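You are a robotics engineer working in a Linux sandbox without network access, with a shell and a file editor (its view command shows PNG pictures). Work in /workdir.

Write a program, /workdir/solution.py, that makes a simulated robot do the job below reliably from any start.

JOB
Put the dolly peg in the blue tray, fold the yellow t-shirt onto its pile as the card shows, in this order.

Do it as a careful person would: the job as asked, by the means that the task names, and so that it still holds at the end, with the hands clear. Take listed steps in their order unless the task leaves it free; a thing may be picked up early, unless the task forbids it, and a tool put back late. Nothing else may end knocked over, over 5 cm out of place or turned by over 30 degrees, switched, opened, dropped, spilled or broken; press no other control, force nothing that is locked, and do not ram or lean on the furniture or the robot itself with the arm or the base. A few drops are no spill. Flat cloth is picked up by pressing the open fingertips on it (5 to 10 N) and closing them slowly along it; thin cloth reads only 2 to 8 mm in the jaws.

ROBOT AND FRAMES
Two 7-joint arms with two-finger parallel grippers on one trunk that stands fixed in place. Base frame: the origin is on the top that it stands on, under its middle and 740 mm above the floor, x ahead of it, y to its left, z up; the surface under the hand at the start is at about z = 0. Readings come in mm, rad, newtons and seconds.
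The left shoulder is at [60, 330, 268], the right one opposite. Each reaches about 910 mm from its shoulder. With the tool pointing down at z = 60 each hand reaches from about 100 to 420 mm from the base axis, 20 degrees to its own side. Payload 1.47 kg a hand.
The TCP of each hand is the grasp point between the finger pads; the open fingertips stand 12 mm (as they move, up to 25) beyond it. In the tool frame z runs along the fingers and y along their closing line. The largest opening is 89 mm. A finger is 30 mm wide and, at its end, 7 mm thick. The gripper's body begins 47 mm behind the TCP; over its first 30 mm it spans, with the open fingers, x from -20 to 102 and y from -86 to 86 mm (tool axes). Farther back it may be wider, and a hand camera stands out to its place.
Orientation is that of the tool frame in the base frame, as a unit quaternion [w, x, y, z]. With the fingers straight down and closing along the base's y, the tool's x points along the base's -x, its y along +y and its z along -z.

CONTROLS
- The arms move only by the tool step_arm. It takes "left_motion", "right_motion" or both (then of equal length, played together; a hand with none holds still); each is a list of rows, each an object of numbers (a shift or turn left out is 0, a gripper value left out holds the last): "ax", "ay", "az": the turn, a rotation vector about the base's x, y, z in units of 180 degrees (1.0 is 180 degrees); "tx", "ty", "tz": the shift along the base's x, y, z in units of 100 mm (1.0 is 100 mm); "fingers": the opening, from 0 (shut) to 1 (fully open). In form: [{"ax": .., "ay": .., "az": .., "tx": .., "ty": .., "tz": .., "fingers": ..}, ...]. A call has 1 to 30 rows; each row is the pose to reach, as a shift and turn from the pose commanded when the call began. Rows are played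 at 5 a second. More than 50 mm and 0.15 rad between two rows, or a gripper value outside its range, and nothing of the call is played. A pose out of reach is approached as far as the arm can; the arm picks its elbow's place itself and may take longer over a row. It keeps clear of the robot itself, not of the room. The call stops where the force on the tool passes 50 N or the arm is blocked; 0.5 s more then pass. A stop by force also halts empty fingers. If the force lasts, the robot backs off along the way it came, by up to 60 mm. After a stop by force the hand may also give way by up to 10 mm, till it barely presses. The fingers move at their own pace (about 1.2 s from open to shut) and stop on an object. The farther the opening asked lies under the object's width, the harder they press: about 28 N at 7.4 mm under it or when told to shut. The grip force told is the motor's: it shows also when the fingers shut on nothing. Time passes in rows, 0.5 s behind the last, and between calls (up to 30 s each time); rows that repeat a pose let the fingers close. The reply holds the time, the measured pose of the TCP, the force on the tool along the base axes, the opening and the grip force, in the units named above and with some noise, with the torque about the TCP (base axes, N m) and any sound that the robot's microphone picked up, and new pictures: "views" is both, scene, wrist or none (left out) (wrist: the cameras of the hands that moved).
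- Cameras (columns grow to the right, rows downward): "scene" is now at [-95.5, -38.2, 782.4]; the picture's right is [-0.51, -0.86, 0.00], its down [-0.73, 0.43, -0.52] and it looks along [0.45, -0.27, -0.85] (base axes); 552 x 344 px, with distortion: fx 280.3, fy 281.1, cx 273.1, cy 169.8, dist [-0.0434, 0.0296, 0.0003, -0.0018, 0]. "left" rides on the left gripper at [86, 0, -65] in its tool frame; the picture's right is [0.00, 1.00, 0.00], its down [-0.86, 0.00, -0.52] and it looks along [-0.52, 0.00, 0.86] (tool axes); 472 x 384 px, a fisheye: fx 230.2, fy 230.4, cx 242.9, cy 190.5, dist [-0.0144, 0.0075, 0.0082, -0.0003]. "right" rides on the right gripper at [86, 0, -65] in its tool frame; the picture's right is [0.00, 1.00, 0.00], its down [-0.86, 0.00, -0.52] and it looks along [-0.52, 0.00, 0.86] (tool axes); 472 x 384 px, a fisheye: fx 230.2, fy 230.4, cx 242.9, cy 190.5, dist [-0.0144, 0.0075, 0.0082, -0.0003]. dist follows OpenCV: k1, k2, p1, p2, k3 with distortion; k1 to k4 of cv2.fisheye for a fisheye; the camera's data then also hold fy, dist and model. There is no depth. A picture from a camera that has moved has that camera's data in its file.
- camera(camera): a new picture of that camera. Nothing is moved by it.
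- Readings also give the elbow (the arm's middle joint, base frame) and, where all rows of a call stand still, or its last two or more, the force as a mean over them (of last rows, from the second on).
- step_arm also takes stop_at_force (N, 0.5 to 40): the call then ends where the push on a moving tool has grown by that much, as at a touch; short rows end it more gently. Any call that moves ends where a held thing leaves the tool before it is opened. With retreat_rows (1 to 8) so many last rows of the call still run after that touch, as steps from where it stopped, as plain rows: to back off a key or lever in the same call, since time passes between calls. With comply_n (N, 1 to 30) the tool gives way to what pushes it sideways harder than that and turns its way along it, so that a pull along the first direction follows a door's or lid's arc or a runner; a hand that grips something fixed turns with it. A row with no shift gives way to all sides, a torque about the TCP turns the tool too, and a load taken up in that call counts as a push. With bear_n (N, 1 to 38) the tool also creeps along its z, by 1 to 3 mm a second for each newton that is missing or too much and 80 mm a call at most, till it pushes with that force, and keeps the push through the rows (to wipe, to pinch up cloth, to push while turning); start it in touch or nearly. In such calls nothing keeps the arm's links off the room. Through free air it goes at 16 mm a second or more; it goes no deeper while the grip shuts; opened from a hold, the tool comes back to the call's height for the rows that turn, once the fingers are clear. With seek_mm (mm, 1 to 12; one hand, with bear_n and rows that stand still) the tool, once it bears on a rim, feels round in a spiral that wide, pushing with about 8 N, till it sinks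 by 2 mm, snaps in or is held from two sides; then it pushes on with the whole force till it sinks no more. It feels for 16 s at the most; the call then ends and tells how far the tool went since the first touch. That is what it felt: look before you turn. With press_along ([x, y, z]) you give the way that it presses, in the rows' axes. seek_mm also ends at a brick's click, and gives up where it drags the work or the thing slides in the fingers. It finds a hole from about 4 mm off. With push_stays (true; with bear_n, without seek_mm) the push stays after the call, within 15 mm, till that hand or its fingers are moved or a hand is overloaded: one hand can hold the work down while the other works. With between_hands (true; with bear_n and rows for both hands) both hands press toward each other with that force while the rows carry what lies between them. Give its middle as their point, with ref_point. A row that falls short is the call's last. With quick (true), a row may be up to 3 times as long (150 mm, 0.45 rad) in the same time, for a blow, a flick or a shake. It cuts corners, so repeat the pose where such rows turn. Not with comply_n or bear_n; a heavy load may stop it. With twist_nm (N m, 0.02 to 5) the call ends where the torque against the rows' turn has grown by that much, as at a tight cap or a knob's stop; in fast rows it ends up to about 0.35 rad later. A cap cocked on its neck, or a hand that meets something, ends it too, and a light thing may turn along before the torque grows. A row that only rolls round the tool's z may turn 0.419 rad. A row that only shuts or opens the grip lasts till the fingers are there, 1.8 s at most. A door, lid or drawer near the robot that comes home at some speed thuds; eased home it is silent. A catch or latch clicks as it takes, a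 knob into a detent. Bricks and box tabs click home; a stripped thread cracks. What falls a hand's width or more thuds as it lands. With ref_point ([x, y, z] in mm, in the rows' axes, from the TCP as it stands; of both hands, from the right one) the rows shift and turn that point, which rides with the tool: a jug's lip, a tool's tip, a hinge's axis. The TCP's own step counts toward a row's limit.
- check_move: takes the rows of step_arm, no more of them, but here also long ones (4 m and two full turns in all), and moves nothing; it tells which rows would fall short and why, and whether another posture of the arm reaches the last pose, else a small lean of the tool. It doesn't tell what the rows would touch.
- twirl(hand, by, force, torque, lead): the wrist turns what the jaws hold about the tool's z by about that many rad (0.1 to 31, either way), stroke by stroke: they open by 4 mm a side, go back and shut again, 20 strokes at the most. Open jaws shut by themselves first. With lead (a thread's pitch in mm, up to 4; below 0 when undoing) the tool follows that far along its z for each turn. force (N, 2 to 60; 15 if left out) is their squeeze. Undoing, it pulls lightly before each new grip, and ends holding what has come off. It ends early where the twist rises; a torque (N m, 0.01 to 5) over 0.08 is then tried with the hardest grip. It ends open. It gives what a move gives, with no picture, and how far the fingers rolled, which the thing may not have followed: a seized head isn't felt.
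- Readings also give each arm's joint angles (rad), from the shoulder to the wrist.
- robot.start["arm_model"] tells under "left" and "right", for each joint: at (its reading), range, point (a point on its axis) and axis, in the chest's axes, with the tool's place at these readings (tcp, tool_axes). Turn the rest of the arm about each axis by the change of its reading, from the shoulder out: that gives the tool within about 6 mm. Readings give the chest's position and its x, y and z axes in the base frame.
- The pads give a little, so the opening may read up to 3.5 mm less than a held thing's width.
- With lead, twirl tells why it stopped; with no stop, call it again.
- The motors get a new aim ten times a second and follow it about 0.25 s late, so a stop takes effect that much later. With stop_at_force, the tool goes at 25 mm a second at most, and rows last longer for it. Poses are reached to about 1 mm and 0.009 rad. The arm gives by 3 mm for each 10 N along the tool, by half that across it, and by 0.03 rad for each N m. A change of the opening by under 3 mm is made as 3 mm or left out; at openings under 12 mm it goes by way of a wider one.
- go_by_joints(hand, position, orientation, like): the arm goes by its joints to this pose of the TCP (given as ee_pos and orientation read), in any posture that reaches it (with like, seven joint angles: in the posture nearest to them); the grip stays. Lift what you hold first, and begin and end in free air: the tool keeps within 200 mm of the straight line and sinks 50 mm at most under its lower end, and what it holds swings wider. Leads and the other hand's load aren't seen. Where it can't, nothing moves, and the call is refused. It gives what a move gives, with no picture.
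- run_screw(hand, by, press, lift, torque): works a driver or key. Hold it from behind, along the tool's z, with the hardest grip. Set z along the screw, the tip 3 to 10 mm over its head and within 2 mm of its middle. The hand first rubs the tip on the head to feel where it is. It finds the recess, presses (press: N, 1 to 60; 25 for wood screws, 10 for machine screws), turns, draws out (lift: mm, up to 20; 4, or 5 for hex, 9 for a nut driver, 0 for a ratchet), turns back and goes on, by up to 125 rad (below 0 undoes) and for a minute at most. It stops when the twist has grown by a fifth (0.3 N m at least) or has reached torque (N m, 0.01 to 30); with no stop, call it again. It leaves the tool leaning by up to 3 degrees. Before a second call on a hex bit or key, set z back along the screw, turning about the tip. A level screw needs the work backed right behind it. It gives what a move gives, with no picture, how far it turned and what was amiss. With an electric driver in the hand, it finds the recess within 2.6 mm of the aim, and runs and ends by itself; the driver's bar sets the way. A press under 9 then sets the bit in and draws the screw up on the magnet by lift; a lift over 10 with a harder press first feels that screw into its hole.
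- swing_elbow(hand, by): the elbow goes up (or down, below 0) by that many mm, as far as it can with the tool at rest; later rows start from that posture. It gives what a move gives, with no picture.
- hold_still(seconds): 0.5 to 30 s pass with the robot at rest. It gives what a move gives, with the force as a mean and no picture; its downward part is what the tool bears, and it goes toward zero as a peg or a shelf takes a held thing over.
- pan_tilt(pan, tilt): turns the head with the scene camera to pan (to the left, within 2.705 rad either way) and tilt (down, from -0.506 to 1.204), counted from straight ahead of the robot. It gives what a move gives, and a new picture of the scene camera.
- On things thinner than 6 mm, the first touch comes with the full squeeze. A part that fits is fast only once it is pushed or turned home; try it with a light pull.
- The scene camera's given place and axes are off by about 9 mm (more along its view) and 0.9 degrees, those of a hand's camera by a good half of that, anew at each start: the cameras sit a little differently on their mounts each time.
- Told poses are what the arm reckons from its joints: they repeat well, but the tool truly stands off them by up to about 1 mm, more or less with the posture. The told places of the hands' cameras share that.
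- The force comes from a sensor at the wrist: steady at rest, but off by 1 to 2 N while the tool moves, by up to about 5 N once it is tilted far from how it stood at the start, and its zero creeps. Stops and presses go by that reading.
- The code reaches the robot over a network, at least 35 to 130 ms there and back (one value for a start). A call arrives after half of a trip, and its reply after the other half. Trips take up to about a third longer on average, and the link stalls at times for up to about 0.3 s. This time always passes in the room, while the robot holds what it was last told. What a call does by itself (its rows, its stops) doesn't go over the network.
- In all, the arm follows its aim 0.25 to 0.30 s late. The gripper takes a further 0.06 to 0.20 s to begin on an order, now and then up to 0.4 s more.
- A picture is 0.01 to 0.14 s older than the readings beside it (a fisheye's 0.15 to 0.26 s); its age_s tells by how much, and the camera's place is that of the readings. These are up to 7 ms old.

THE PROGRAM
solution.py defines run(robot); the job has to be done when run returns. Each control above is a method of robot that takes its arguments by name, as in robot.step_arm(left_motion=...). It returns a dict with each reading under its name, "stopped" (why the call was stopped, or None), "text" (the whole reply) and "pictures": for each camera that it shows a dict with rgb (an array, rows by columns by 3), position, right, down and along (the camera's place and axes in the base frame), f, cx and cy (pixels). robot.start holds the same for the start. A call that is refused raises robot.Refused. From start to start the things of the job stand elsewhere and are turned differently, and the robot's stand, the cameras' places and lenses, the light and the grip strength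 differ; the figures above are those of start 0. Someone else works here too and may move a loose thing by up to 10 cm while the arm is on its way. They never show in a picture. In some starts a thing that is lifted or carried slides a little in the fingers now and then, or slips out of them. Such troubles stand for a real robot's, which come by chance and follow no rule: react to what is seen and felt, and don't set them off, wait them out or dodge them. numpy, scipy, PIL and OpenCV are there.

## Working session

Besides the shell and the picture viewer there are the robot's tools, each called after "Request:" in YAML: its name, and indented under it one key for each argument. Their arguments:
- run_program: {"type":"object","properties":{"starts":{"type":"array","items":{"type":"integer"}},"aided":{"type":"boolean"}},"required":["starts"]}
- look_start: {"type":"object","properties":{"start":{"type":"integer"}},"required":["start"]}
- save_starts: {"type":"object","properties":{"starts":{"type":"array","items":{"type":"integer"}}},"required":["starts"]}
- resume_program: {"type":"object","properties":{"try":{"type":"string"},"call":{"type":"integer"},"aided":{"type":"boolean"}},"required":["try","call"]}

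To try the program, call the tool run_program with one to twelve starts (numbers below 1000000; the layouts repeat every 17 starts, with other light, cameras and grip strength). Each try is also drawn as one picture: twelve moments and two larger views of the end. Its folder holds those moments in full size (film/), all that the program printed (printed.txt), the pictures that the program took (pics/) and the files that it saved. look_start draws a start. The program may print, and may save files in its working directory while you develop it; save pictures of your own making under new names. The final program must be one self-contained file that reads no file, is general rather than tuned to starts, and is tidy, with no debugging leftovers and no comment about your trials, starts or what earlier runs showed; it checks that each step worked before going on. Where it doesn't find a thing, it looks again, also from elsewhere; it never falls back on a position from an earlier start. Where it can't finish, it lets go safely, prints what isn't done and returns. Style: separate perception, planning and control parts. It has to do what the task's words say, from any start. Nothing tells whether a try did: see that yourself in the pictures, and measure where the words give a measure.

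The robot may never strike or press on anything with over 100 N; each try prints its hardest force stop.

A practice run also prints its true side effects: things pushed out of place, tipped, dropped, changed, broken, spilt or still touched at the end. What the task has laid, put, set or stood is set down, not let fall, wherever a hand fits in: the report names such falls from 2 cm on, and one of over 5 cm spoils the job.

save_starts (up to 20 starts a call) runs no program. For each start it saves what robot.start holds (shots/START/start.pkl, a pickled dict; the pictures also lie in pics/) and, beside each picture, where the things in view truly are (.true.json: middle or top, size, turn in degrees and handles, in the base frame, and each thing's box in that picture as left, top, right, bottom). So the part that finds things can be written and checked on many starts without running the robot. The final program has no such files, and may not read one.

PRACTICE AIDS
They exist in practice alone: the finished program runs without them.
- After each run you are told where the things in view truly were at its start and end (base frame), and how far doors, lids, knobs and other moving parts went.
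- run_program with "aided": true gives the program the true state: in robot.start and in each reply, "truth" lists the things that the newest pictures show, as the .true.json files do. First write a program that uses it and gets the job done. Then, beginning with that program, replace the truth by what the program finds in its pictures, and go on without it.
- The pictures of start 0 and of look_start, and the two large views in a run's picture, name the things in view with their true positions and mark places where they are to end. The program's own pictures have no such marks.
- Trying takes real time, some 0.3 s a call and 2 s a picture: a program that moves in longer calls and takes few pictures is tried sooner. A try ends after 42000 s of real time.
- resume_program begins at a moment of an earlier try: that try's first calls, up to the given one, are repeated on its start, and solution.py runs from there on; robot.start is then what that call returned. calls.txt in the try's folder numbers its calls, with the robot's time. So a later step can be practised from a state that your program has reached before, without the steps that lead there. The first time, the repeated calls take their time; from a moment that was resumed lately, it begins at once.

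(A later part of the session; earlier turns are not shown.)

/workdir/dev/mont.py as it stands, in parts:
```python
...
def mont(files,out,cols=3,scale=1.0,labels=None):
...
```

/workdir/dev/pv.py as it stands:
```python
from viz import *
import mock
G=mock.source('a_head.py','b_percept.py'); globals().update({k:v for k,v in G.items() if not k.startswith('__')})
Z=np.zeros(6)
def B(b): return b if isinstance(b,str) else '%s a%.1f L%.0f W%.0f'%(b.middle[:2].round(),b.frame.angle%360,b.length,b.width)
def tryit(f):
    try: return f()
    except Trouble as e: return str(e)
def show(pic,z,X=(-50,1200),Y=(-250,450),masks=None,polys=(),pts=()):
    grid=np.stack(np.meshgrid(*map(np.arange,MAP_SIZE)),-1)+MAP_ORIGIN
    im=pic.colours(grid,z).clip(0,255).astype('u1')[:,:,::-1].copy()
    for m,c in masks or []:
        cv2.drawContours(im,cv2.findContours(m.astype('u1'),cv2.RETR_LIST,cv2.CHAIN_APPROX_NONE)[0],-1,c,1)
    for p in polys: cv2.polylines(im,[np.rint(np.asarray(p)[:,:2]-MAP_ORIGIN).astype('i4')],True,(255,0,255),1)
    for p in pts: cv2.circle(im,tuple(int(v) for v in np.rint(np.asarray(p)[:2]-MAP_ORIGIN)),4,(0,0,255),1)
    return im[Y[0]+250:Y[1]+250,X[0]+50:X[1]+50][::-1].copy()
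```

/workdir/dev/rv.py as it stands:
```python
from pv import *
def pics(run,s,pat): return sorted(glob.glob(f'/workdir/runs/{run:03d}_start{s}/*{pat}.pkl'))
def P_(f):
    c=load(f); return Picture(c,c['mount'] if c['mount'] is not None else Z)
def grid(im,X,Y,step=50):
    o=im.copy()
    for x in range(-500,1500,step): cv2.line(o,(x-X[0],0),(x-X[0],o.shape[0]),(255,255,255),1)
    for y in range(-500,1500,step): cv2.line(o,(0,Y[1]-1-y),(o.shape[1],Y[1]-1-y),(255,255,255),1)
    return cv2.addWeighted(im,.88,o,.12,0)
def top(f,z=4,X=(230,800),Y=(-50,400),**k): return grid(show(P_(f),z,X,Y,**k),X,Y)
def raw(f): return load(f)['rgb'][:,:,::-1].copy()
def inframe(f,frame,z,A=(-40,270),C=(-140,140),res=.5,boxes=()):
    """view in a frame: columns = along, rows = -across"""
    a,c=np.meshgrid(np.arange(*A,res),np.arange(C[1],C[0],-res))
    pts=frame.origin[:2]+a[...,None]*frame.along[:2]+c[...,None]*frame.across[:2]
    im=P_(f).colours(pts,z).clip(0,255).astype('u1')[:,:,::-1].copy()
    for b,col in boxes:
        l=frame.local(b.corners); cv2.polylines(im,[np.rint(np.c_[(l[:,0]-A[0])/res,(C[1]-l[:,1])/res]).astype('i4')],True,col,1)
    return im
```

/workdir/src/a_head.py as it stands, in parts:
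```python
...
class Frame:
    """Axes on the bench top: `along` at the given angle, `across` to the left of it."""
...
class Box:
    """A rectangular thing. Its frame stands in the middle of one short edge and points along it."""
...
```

View /workdir/dev/m1.png

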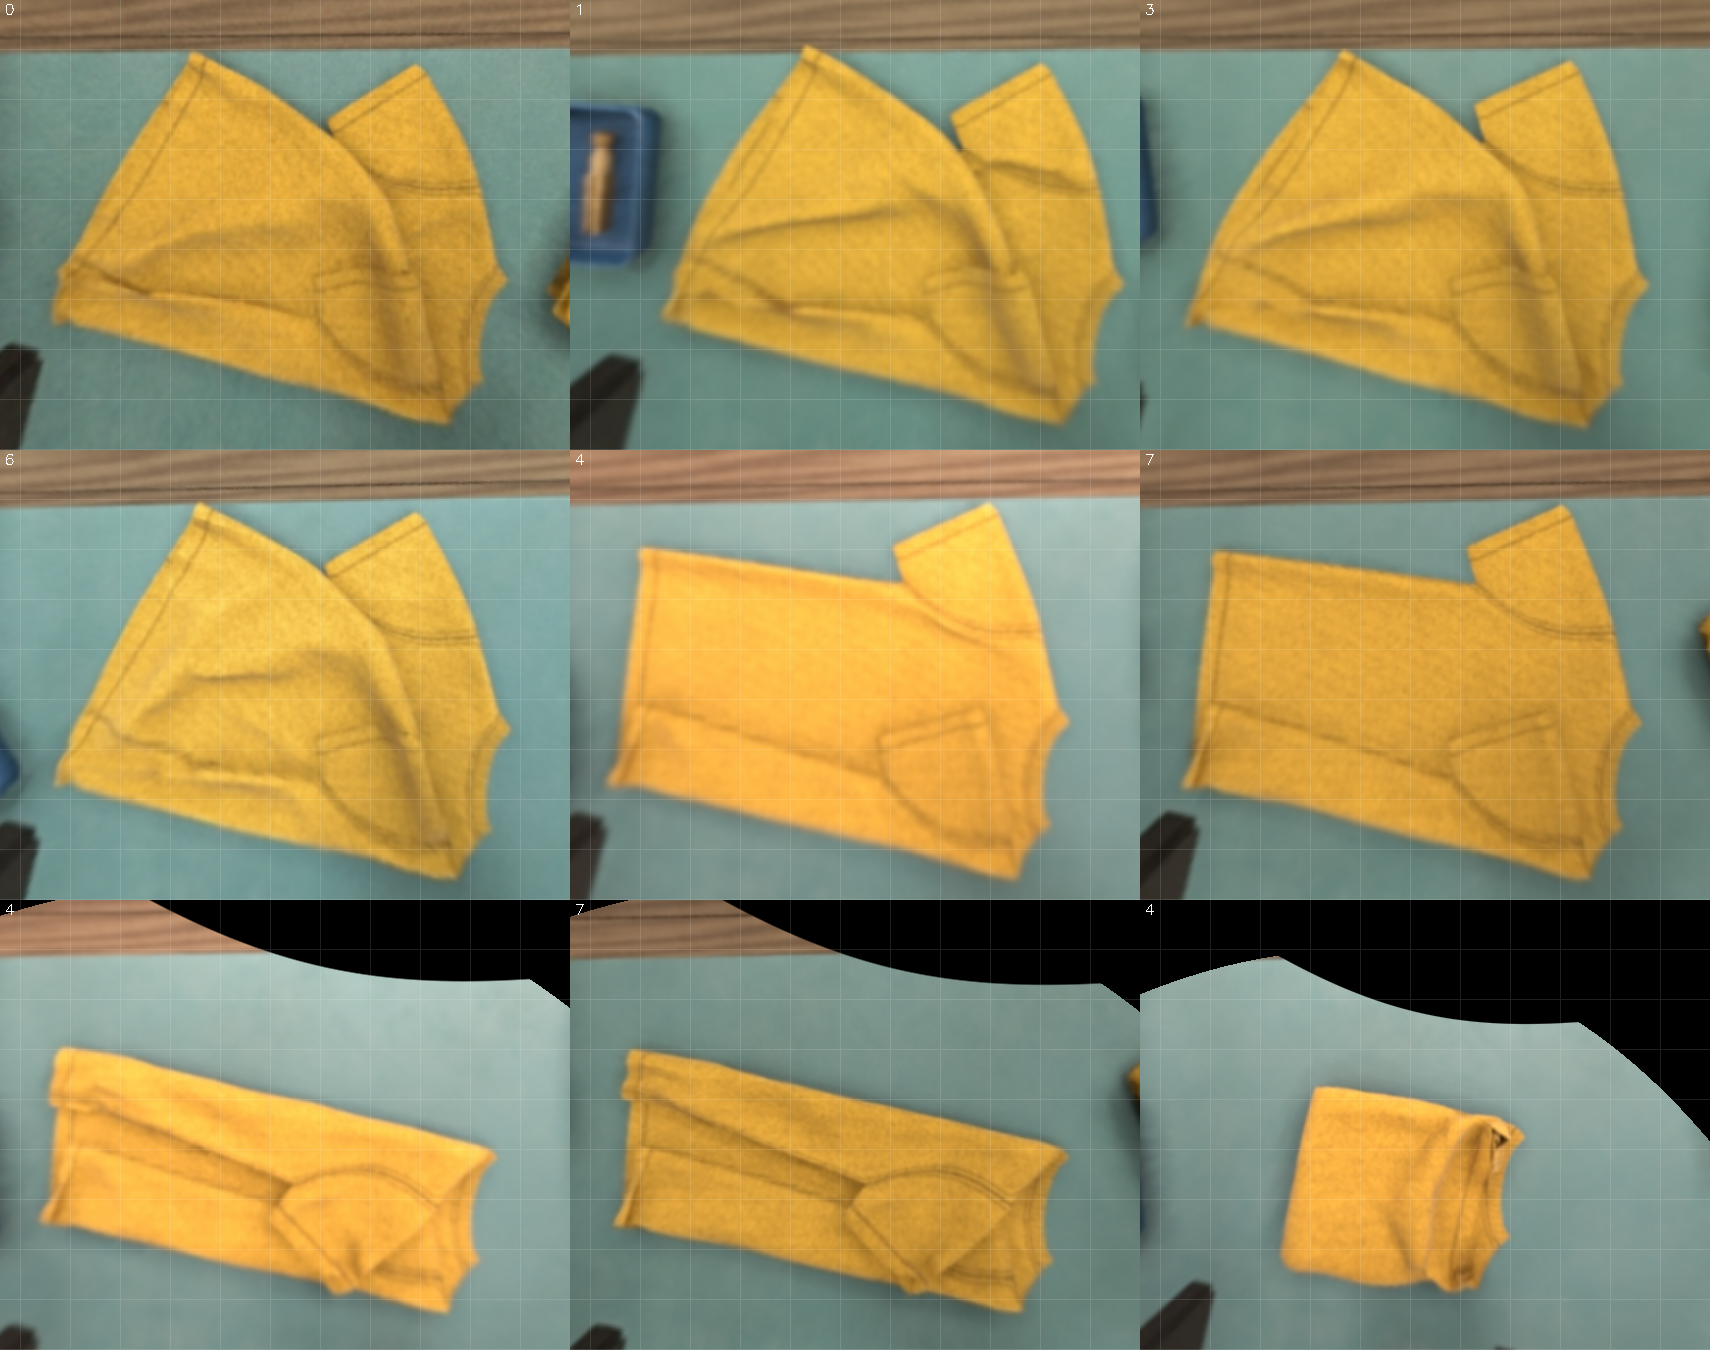

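```bash
cd /workdir/runs; for s in 0 1 3 6 4 7; do echo "--- $s"; sed -n '/== turn_over/,/find_half/p' 010_start$s/log.txt | grep -v "pic \|jump\|plan_w\|==" | sed 's/q7=[^|]*//g; s/real=[0-9]*//' | tail -n +4 | head -11| cut -c1-130; done; cd ../dev; cat > t.py <<'EOF'
from rv import *
ims=[]
for s in (0,7):
    ims+=[raw(f)[:,60:400] for f in pics(10,s,'turn_over_scene')[1:4]]
mont(ims,'m1.png',3,1.7)
EOF
python3 t.py; sed -n '/def flipR/,/^def /p' e4.py | head -60; grep -n "'R'" e4.py
```

```text
--- 0
      truth [[617, 315, 2], [284, 315, 2], [198, -31, 3], [703, -31, 3], [450, -119, 2]] top 8.0
  bear #52 t=77.9  l [563 302   5] F[-2 -2  6] w2.4 | r [558 -83   5] F[-1  2  9] w4.8 
  step #53 t=79.4  l [542 306  35] F[-1  0  0] w2.4 | r [546 -79  38] F[1 0 0] w3.6 
      truth [[566, 322, 15], [289, 315, 2], [211, -35, 3], [667, -26, 3], [467, -115, 2]] top 46.0
  step #55 t=84.0  l [392 473 336] F[0 0 0] w2.4 | r [757 361 341] F[0 1 0] w3.2 
      truth [[392, 496, 305], [436, 525, 111], [683, 378, -9], [719, 414, 209], [786, 361, 235]] top 346.0
  step #57 t=87.7  l [293 106  14] F[0 0 1] w2.4 | r [659 -10  13] F[0 1 1] w3.2 
      truth [[296, 147, 4], [388, 299, 2], [655, 327, 2], [643, 128, 35], [712, 69, 2]] top 39.0
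  step #59 t=90.2  l [293 105  94] F[0 0 0] w30.4 | r [657 -16  94] F[0 0 0] w30.4 
      truth [[297, 146, 5], [388, 299, 2], [655, 327, 2], [641, 130, 35], [712, 69, 2]] top 38.0
  step #63 t=98.4  l [200 480 250] F[0 0 0] w30.4 | r [546 236 289] F[0 0 0] w88.8 
--- 1
      truth [[666, 315, 2], [334, 315, 2], [247, -31, 3], [752, -31, 3], [500, -120, 2]] top 7.0
  bear #52 t=75.7  l [607 301   8] F[-1  1  8] w3.2 | r [607 -85   4] F[-1  0  9] w4.8 
  step #53 t=76.7  l [589 304  39] F[1 1 1] w2.8 | r [594 -81  37] F[ 0  0 -1] w4.4 
      truth [[614, 320, 18], [339, 313, 2], [262, -35, 3], [719, -28, 2], [517, -115, 2]] top 47.0
  step #55 t=82.0  l [437 473 337] F[1 0 0] w2.8 | r [803 359 342] F[-1  0  0] w4.0 
      truth [[438, 495, 298], [486, 515, 100], [750, 355, -4], [767, 404, 208], [833, 342, 249]] top 350.0
  step #57 t=85.8  l [337 107  15] F[1 0 0] w2.8 | r [704  -9  15] F[0 0 0] w3.2 
      truth [[343, 151, 7], [433, 306, 2], [713, 327, 2], [684, 131, 33], [758, 68, 3]] top 40.0
  step #59 t=89.0  l [337 105  94] F[0 0 0] w29.6 | r [701 -16  92] F[ 0 -1 -1] w30.0 
      truth [[345, 150, 5], [433, 307, 2], [714, 328, 2], [682, 133, 35], [759, 68, 2]] top 39.0
  step #63 t=97.2  l [200 480 250] F[0 0 1] w29.6 | r [590 236 290] F[0 0 0] w88.8 
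--- 3
      truth [[666, 315, 2], [334, 315, 2], [247, -31, 3], [752, -31, 3], [500, -120, 2]] top 7.0
  bear #52 t=76.2  l [613 303   8] F[-2 -1  7] w2.7 | r [608 -85   5] F[-1  1  7] w4.9 
  step #53 t=77.4  l [592 307  36] F[ 0 -1 -1] w2.7 | r [594 -82  36] F[0 0 0] w4.3 
      truth [[619, 322, 2], [338, 314, 2], [262, -35, 3], [719, -28, 3], [517, -114, 2]] top 45.0
  step #55 t=82.7  l [393 473 335] F[ 0  0 -1] w2.7 | r [762 358 341] F[0 0 0] w3.2 
      truth [[397, 488, 281], [445, 518, 109], [683, 351, -7], [725, 409, 207], [788, 356, 236]] top 347.0
  step #57 t=87.3  l [293 107  14] F[ 0  0 -1] w2.7 | r [662  -8  14] F[0 0 1] w3.2 
      truth [[303, 151, 7], [391, 295, 2], [668, 328, 1], [639, 130, 38], [713, 68, 2]] top 39.0
  step #59 t=90.8  l [293 104  94] F[ 0  0 -1] w29.7 | r [661 -19  94] F[0 0 0] w30.0 
      truth [[304, 151, 4], [391, 295, 2], [668, 328, 1], [637, 131, 39], [712, 67, 2]] top 39.0
  step #63 t=99.5  l [200 480 250] F[0 0 0] w29.7 | r [548 236 290] F[0 0 0] w88.3 
--- 6
      truth [[666, 315, 2], [334, 315, 2], [247, -31, 3], [752, -31, 3], [500, -120, 2]] top 7.0
  bear #52 t=74.9  l [612 303   8] F[-2 -1  7] w2.2 | r [612 -85   5] F[0 1 6] w4.8 
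  step #53 t=77.2  l [591 307  36] F[-1 -1  0] w2.2 | r [600 -83  36] F[1 1 0] w3.3 
      truth [[608, 320, 2], [339, 314, 2], [262, -35, 2], [716, -26, 2], [517, -114, 2]] top 47.0
  step #55 t=82.2  l [395 473 335] F[ 0 -1  0] w2.2 | r [764 359 341] F[1 0 0] w3.3 
      truth [[400, 490, 286], [441, 462, 104], [678, 351, -2], [728, 412, 214], [790, 353, 237]] top 349.0
  step #57 t=86.7  l [296 105  14] F[0 0 0] w2.2 | r [666  -9  14] F[0 0 1] w3.3 
      truth [[310, 149, 5], [395, 294, 2], [656, 328, 1], [640, 121, 39], [714, 69, 2]] top 39.0
  step #59 t=89.9  l [298 105  94] F[0 0 0] w30.3 | r [663 -18  94] F[0 0 0] w30.3 
      truth [[313, 147, 5], [395, 294, 2], [656, 328, 1], [638, 122, 39], [715, 70, 2]] top 39.0
  step #63 t=98.1  l [200 480 250] F[0 0 0] w30.3 | r [551 235 290] F[0 0 0] w88.8 
--- 4
      truth [[666, 315, 2], [334, 315, 2], [247, -31, 3], [752, -31, 3], [500, -120, 2]] top 7.0
  bear #52 t=75.4  l [608 302   6] F[-2 -1  7] w3.2 | r [608 -84   5] F[0 1 6] w4.5 
  step #53 t=76.6  l [588 307  37] F[ 0 -1  0] w3.2 | r [595 -80  37] F[1 1 0] w4.5 
      truth [[636, 322, 24], [334, 315, 2], [263, -35, 2], [716, -23, 3], [520, -111, 2]] top 48.0
  step #55 t=81.1  l [393 473 335] F[ 0 -1  0] w3.2 | r [760 360 339] F[ 0  1 -1] w4.0 
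      truth [[390, 511, 302], [356, 470, 108], [681, 391, -7], [714, 390, 205], [785, 363, 236]] top 350.0
  step #57 t=84.8  l [293 107  14] F[1 0 0] w3.2 | r [660 -11  16] F[0 1 0] w4.0 
      truth [[293, 153, 5], [306, 306, 2], [660, 335, 1], [645, 130, 8], [705, 74, 2]] top 29.0
  step #59 t=87.3  l [293 105  94] F[0 0 0] w30.1 | r [659 -16  95] F[0 0 0] w30.1 
      truth [[298, 153, 6], [306, 306, 2], [660, 335, 1], [644, 131, 8], [704, 74, 2]] top 24.0
  step #63 t=95.6  l [200 480 250] F[0 0 0] w30.1 | r [547 236 290] F[0 0 0] w88.8 
--- 7
      truth [[617, 315, 2], [284, 316, 2], [198, -31, 3], [703, -31, 3], [450, -119, 2]] top 7.0
  bear #52 t=77.9  l [559 301   5] F[-2 -1  7] w3.6 | r [560 -84   5] F[0 0 7] w5.3 
  step #53 t=79.1  l [539 306  35] F[-1  0  0] w3.1 | r [547 -81  38] F[1 1 0] w4.8 
      truth [[576, 324, 14], [285, 313, 2], [213, -36, 2], [665, -25, 2], [470, -113, 2]] top 46.0
  step #55 t=83.7  l [392 473 335] F[ 1 -1  0] w3.1 | r [759 361 340] F[0 1 0] w3.1 
      truth [[388, 513, 308], [355, 454, 103], [688, 378, -8], [713, 394, 207], [787, 363, 238]] top 349.0
  step #57 t=88.2  l [294 106  14] F[0 0 0] w3.1 | r [661 -10  15] F[0 1 1] w3.1 
      truth [[292, 153, 6], [307, 305, 2], [663, 334, 1], [643, 128, 6], [706, 71, 2]] top 27.0
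  step #59 t=91.6  l [293 105  94] F[0 0 0] w30.5 | r [659 -16  94] F[0 0 1] w30.5 
      truth [[298, 156, 6], [308, 305, 2], [663, 334, 1], [641, 128, 6], [705, 71, 2]] top 24.0
  step #63 t=100.0  l [200 480 250] F[0 0 0] w30.5 | r [547 236 290] F[0 0 0] w88.8 
1:VAR = {0: ('R', 1), 2: ('R', 2), 3: ('R', 1), 7: ('R', 2), 4: ('S', 1), 8: ('S', 2), 9: ('R', 1), 12: ('S', 1)}
13:    sL, aL = (105, 12) if kind == 'R' else (146, 12)
14:    sR, aR = (H, 398) if kind == 'R' else (232, 325)
26:    if kind == 'R':
```

View /workdir/dev/m1.png

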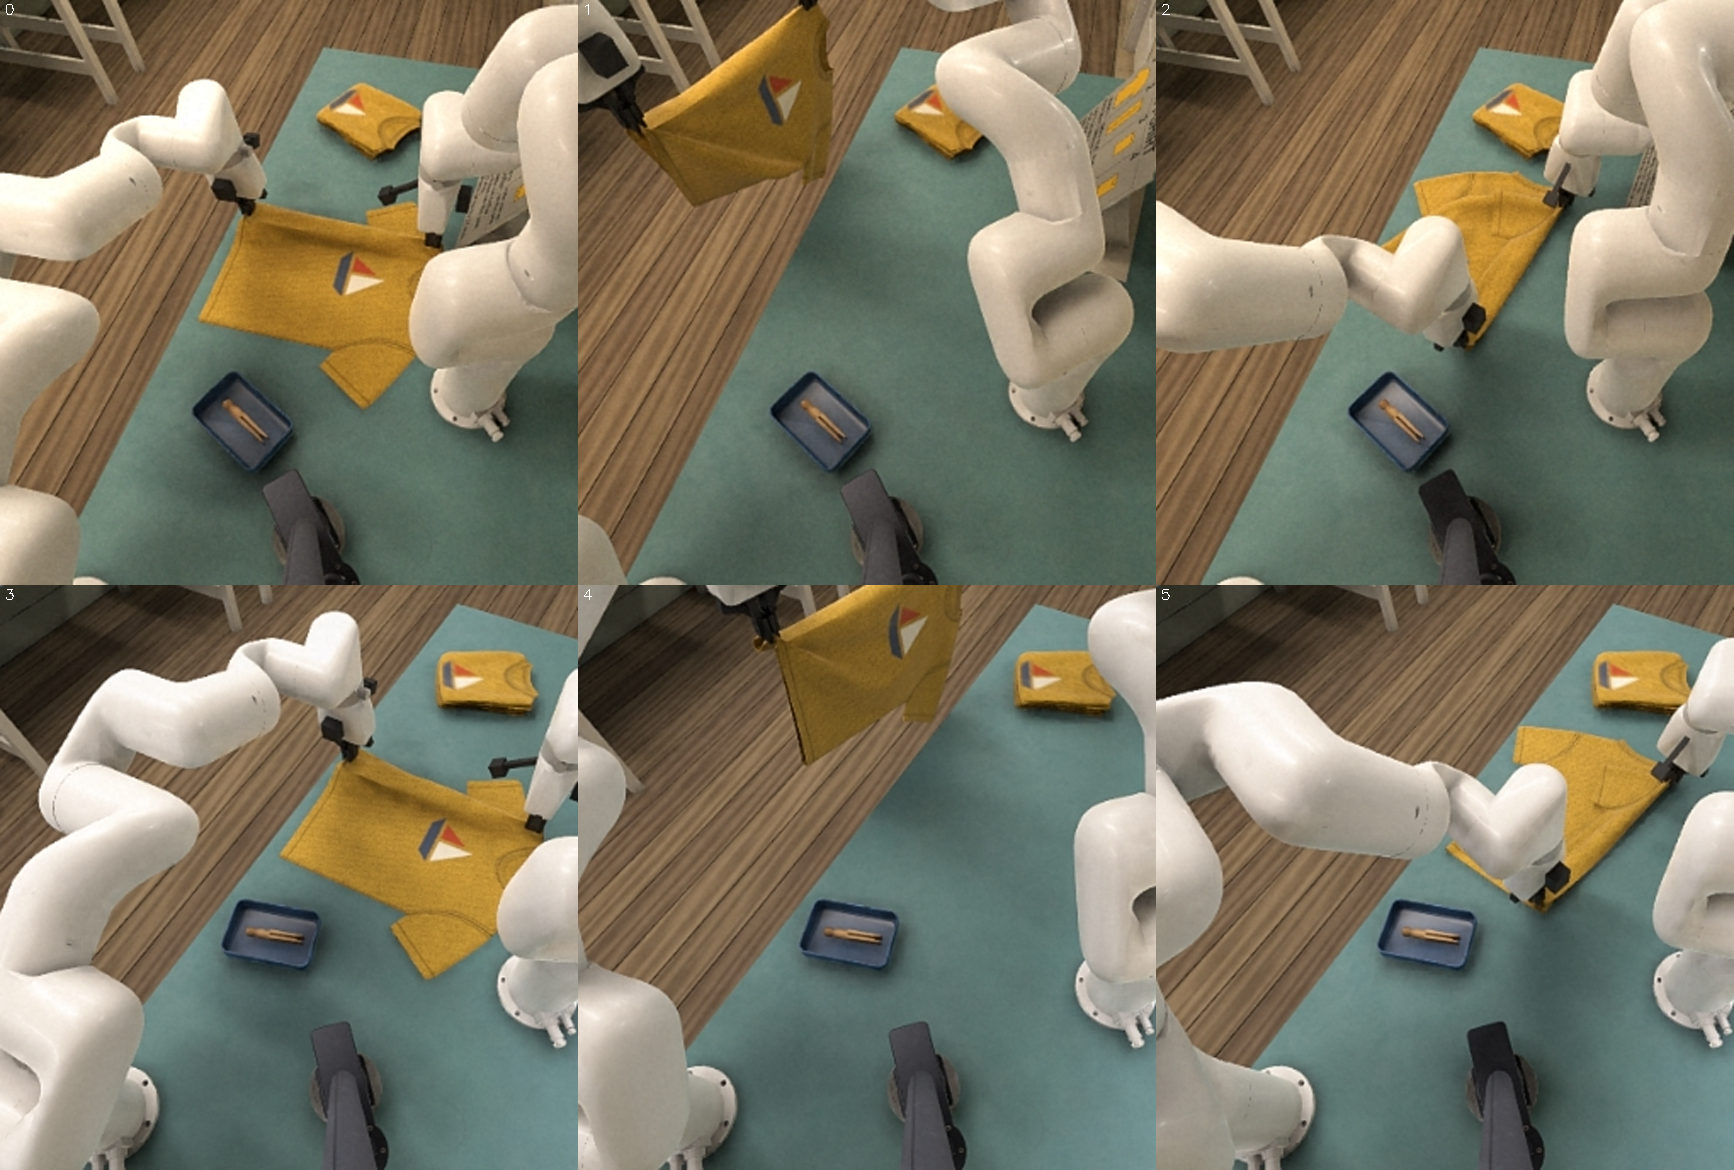

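```bash
cd /workdir/dev; sed -n 1,75p e4.py | cut -c1-220
```

```text
VAR = {0: ('R', 1), 2: ('R', 2), 3: ('R', 1), 7: ('R', 2), 4: ('S', 1), 8: ('S', 2), 9: ('R', 1), 12: ('S', 1)}
def run(robot):
    c = Ctl(robot)
    R = Arm(robot.start, 'right'); L = Arm(robot.start, 'left')
    kind, nh = VAR[start_id(robot)]
    k = shirt(robot.start); cx = (k[0, 0] + k[1, 0]) / 2
    tray, pile, pd = do_peg(c, R)
    print(kind, nh, 'pile', pile, pd)
    XH = 295 if cx < 470 else 320
    H = 88
    jump(c, L, 'left', *lean('left', (430, 300, 150), 180))
    jump(c, R, 'right', *lean('right', (cx + 150, 0, 150), 270))
    sL, aL = (105, 12) if kind == 'R' else (146, 12)
    sR, aR = (H, 398) if kind == 'R' else (232, 325)
    tl = max(0, (cx + sL - 510) / 4.3)
    pinch(c, {'left': tip('left', (cx + sL, 315 - aL, 4), 180, tl, 0, lim=645), 'right': tip('right', (cx + sR, 315 - aR, 4), 270)}, {'left': 34, 'right': 30})
    sep = aR - aL - 6
    dh = sR - sL if kind == 'S' else 0
    def pair(X, Y, z, ang, dz=dh, ds=0, tr=0):
        p = np.array([X, Y, z], float)
        return tip('left', p, 270 + ang, tl, ang + 90), tip('right', p + sep * U(ang) + ds * U(ang + 90) + UP * dz, 360 + ang, tr, ang + 90)
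    def go(keys, step=35):
        ks = [pair(*q) for q in keys]
        c.go(left=[q[0] for q in ks], right=[q[1] for q in ks], step=step)
        st(c, 'key')
    if kind == 'R':
        go([(cx + sL - 15, 305, 40, -90), (470, 340, 200, -80), (370, 410, 340, -40), (XH + 14, 420, 330, -2)], step=40)
        look(c, 'scene')
        go([(XH + 12, 300, 200, 0), (XH + 12, 130, 70, 0, 0, -10, 15), (XH + 12, 50, 25, 0, 0, -20, 30), (XH + 12, 20, 8, 0, -3, -22, 30)], step=30)
        look(c, 'scene')
        release(c, {'left': (0, 0, 0), 'right': (0, -15, 0)})
    else:
        go([(cx + sL - 20, 300, 30, -90, dh * .7, dh * .7), (480, 310, 210, -80), (400, 380, 370, -45), (XH + 20, 430, 350, -2)], step=40)
        look(c, 'scene')
        go([(XH + 12, 330, 230, 0), (XH + 12, 170, 80, 0), (XH + 12, 40, 30, 0, dh * .6, -dh * .8), (XH + 12, -10, 50, 0, dh * .9, -dh * .5)], step=28)
        k = shirt(robot.camera(camera='scene'))
        yl = k[1, 1] - 166 - H + (sL - H) - 6; yr = k[4, 1] - H + (sR - H) - 8
        go([(XH + 12, yl - 45, 50, 0), (XH + 12, yl, 8, 0, 3, yr - yl)], step=22)
        release(c, {'left': (0, 0, 0), 'right': (0, 0, 0)})
    k = survey(c, 'v1', (530, 150), left=tip('left', (200, 330, 150), 180, fingers=.4))
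    # second side
    hem, slv, neck = k[1], k[2], k[4]
    ang = 0
    for i in range(5):
        mid = hem - 166 * U(ang + 90); v = neck - mid; ang = math.degrees(math.atan2(v[1], v[0]))
    ax, lat = U(ang), U(ang + 90); mid[2] = 0
    print('axis', ang, mid)
    gl = hem + 18 * ax - 13 * lat; gr = slv - 24 * ax - 14 * lat
    gl[2] = gr[2] = 4
    pinch(c, {'left': tip('left', gl, 180 + ang), 'right': tip('right', gr, 180 + ang)}, {'left': 32, 'right': 32})
    way = {'left': [], 'right': []}
    for h, g in (('left', gl), ('right', gr)):
        r = (g - mid) @ lat - H - 3
        for ph in (25, 55, 90, 125, 155, 180):
            a = math.radians(ph)
            way[h].append(tip(h, g - lat * r * (1 - math.cos(a)) + UP * (0.75 * r * math.sin(a) + (6 if h == 'left' else 10) * ph / 180), 180 + ang, 40 * max(0, ph - 30) / 150, ang + 90))
    c.go(**way, step=25); st(c, 'side2')
    release(c, {'left': -lat * 22, 'right': -lat * 22})
    k = survey(c, 'v2', (530, 100), left=tip('left', (200, 330, 150), 230, fingers=.4))
    # hem
    neck = k[4]; neck[2] = 0
    mid = mid + ax * ((k[0] + k[1]) / 2 - mid) @ np.outer(ax, ax) * 0
    Ln = (neck - mid) @ ax
    back = 0 if nh == 1 else 170
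    way = {}
    grips = {'right': (0, 270)} if nh == 1 else {'left': (62, 270), 'right': (-55, 100)}
    if nh == 2:
        c.go(right=tip('right', (480, 20, 150), 110), step=48, turn=.145)
    else:
        c.go(right=tip('right', (450, 90, 100), 270), step=48, turn=.145)
    gp = {h: mid + 13 * ax + s * lat + UP * 6 for h, (s, y) in grips.items()}
    tlt = {'left': 20, 'right': 0}
    pinch(c, {h: tip(h, gp[h], grips[h][1] + ang, tlt[h], ang - 90) for h in grips}, {h: 36 for h in grips})
    end = Ln - 30 - 13
    if nh == 1:
```

```bash
cd /workdir/dev; ls ../runs/010_start7/*.pkl | xargs -n1 basename | tr '\n' ' '; sed -n '/== fold_hem/,$p' ../runs/010_start7/log.txt | grep -A1 "scene #\|_stack #" | grep -v "^--" | cut -c1-150 | paste - - ; cat > t.py <<'EOF'
from rv import *
ims=[]
sc=pics(10,7,'fold_hem_scene'); l=pics(10,7,'fold_hem_left'); r=pics(10,7,'fold_hem_right')
for i in (1,2,3,4):
    ims+=[cv2.resize(raw(sc[i])[40:232,130:366],None,fx=2,fy=2,interpolation=cv2.INTER_CUBIC)]
ims+=[raw(l[i]) for i in (1,2,3,4)]+[raw(r[i]) for i in (1,2,3,4)]
mont(ims,'m1.png',4)
ims=[]
for f in pics(10,7,'stack_scene')[1:]: ims.append(cv2.resize(raw(f)[0:192,130:366],None,fx=2,fy=2,interpolation=cv2.INTER_CUBIC))
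ims+=[raw(f) for f in pics(10,7,'stack_right')[1:]]
mont(ims,'m2.png',4)
EOF
python3 t.py
```

```text
01_calibrate.pkl 02_calibrate.pkl 03_calibrate.pkl 04_calibrate.pkl 05_stow_peg.pkl 06_stow_peg.pkl 07_stow_peg.pkl 08_stow_peg.pkl 09_stow_peg.pkl 10_stow_peg.pkl 11_stow_peg.pkl 12_stow_peg.pkl 13_turn_over.pkl 14_turn_over_scene.pkl 15_turn_over_scene.pkl 16_turn_over_scene.pkl 17_turn_over_scene.pkl 18_turn_over_scene.pkl 19_fold_side.pkl 20_fold_side_scene.pkl 21_fold_side_scene.pkl 22_fold_side_scene.pkl 23_fold_side_scene.pkl 24_fold_hem.pkl 25_fold_hem_scene.pkl 26_fold_hem_left.pkl 27_fold_hem_right.pkl 28_fold_hem_scene.pkl 29_fold_hem_left.pkl 30_fold_hem_right.pkl 31_fold_hem_scene.pkl 32_fold_hem_left.pkl 33_fold_hem_right.pkl 34_fold_hem_scene.pkl 35_fold_hem_left.pkl 36_fold_hem_right.pkl 37_fold_hem_scene.pkl 38_fold_hem_left.pkl 39_fold_hem_right.pkl 40_stack.pkl 41_stack.pkl 42_stack.pkl 43_stack.pkl 44_stack_scene.pkl 45_stack_right.pkl 46_stack_scene.pkl 47_stack_right.pkl 48_stack_scene.pkl 49_stack_right.pkl 50_stack_scene.pkl 51_stack_right.pkl 52_stack_scene.pkl 53_stack_right.pkl 54_stack.pkl     pic 25_fold_hem_scene #85	      truth [[296, 161, 6], [286, 216, 13], [576, 22, 29], [640, 142, 6], [704, 86, 2]] top 29.0
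    pic 28_fold_hem_scene #90	      truth [[288, 155, 40], [298, 214, 40], [564, 23, 28], [628, 143, 6], [692, 87, 2]] top 56.0
    pic 31_fold_hem_scene #94	      truth [[215, 173, 106], [226, 232, 104], [466, 47, 28], [528, 168, 6], [594, 113, 2]] top 120.0
    pic 34_fold_hem_scene #98	      truth [[563, 91, 27], [550, 157, 35], [481, 45, 20], [535, 166, 5], [600, 113, 2]] top 50.0
    pic 37_fold_hem_scene #102	      truth [[570, 88, 7], [616, 138, 10], [479, 45, 22], [535, 166, 5], [600, 113, 2]] top 36.0
    pic 40_stack #109	      truth [[570, 88, 7], [616, 138, 10], [479, 45, 22], [535, 166, 5], [600, 113, 2]] top 36.0
    pic 41_stack #112	      truth [[570, 88, 7], [616, 138, 10], [479, 45, 22], [535, 166, 5], [600, 113, 2]] top 36.0
    pic 42_stack #115	      truth [[570, 88, 7], [616, 138, 10], [479, 45, 22], [535, 166, 5], [600, 113, 2]] top 36.0
    pic 43_stack #118	      truth [[570, 88, 7], [616, 138, 10], [479, 45, 22], [535, 166, 5], [600, 113, 2]] top 36.0
    pic 44_stack_scene #121	      truth [[571, 87, 7], [615, 137, 10], [479, 45, 22], [535, 167, 5], [600, 113, 2]] top 36.0
    pic 46_stack_scene #125	      truth [[550, 79, 7], [599, 128, 9], [456, 46, 25], [522, 163, 5], [583, 105, 2]] top 69.0
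    pic 48_stack_scene #129	      truth [[1010, 32, 84], [930, 45, 55], [1034, 47, 167], [937, 11, 119], [962, 44, 62]] top 283.0
    pic 50_stack_scene #132	      truth [[958, 95, 49], [896, 32, 52], [959, 168, 65], [856, 87, 61], [918, 48, 43]] top 92.0
    pic 52_stack_scene #135	      truth [[960, 100, 47], [895, 34, 52], [959, 174, 65], [855, 88, 57], [917, 52, 43]] top 84.0
    pic 54_stack #140	      truth [[960, 100, 47], [895, 34, 52], [959, 174, 65], [855, 88, 57], [917, 52, 43]] top 84.0
```

View /workdir/dev/m1.png

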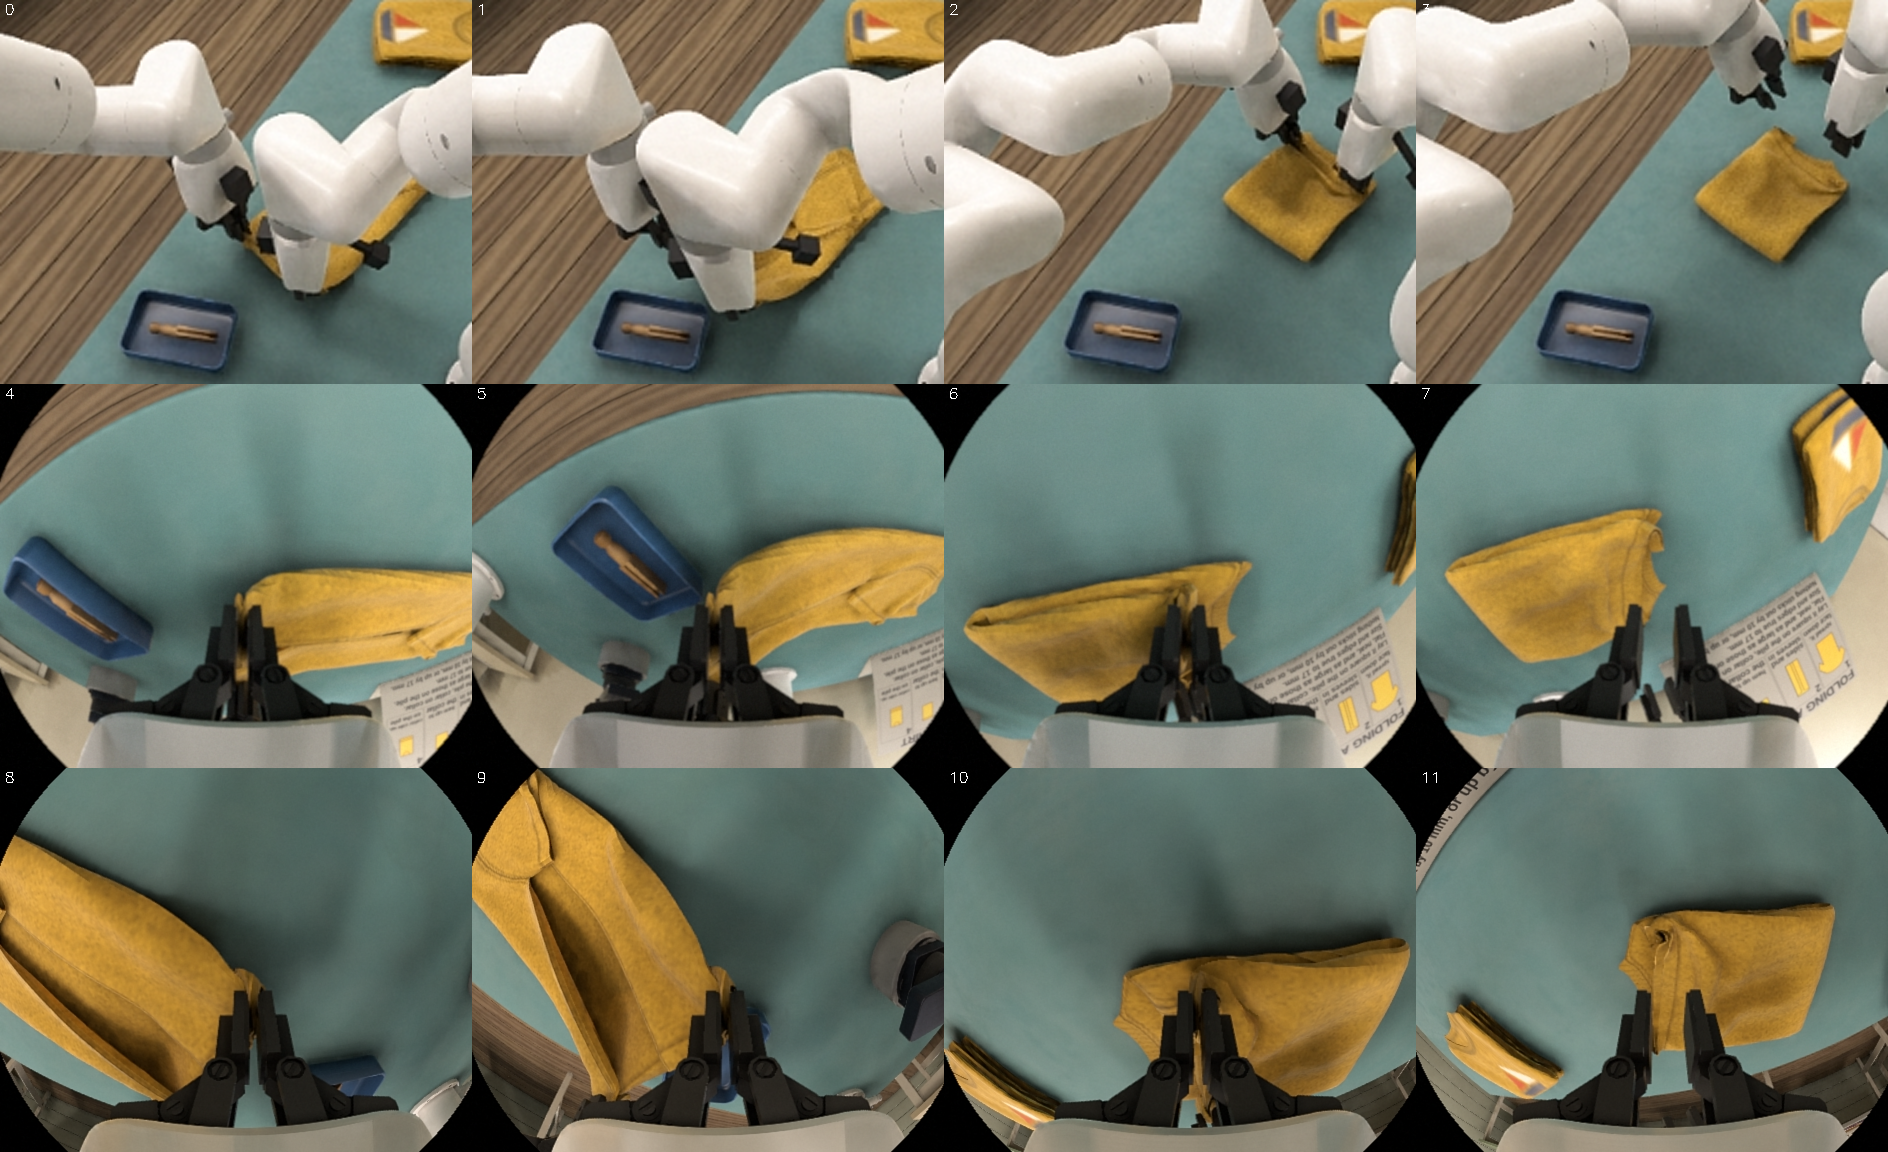

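View /workdir/dev/m2.png

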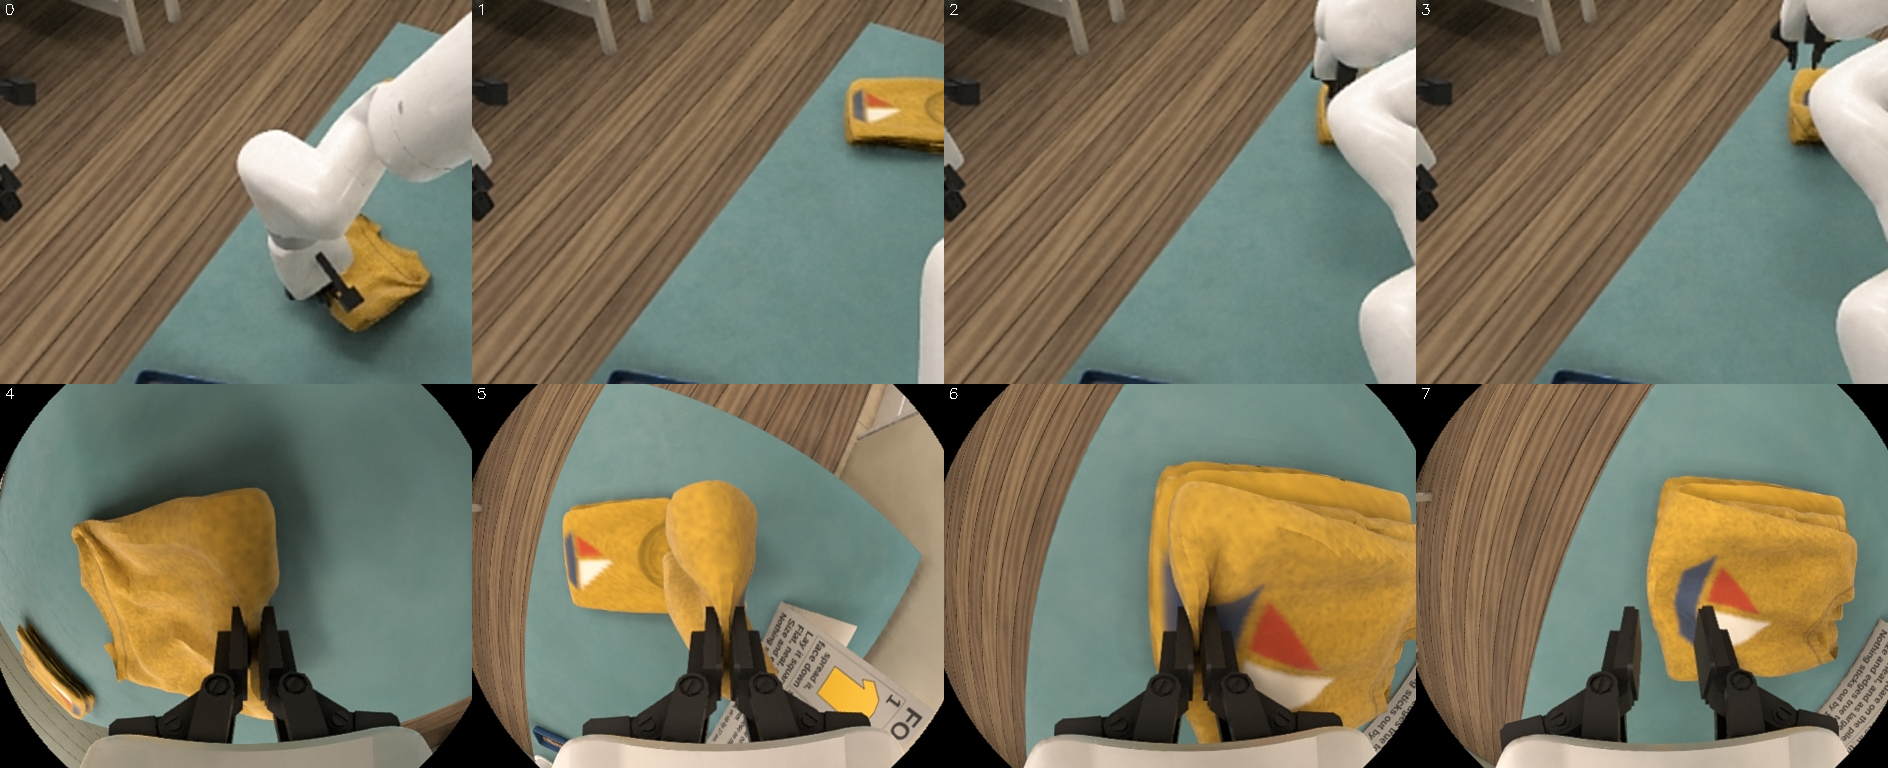

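```bash
cd /workdir/dev; cat > t.py <<'EOF'
from rv import *
f=pics(10,7,'_stack')
pile=Box(Frame(np.array([855,248,0.]),-62.2),222,182)
ims=[inframe(f[0],Frame(np.array([387,128,0.]),-10.9),10),inframe(f[3],pile.frame,27,boxes=[(pile,(255,0,255))]),inframe(f[4],pile.frame,55,boxes=[(pile,(255,0,255))])]
ims+=[inframe(pics(10,7,'fold_hem_right')[4],Frame(np.array([387,128,0.]),-10.9),12),inframe(pics(10,7,'fold_hem_left')[4],Frame(np.array([387,128,0.]),-10.9),12),inframe(pics(10,7,'stack_right')[4],pile.frame,55,boxes=[(pile,(255,0,255))])]
mont(ims,'m1.png',3)
EOF
python3 t.py
```

```text
(no output)
```

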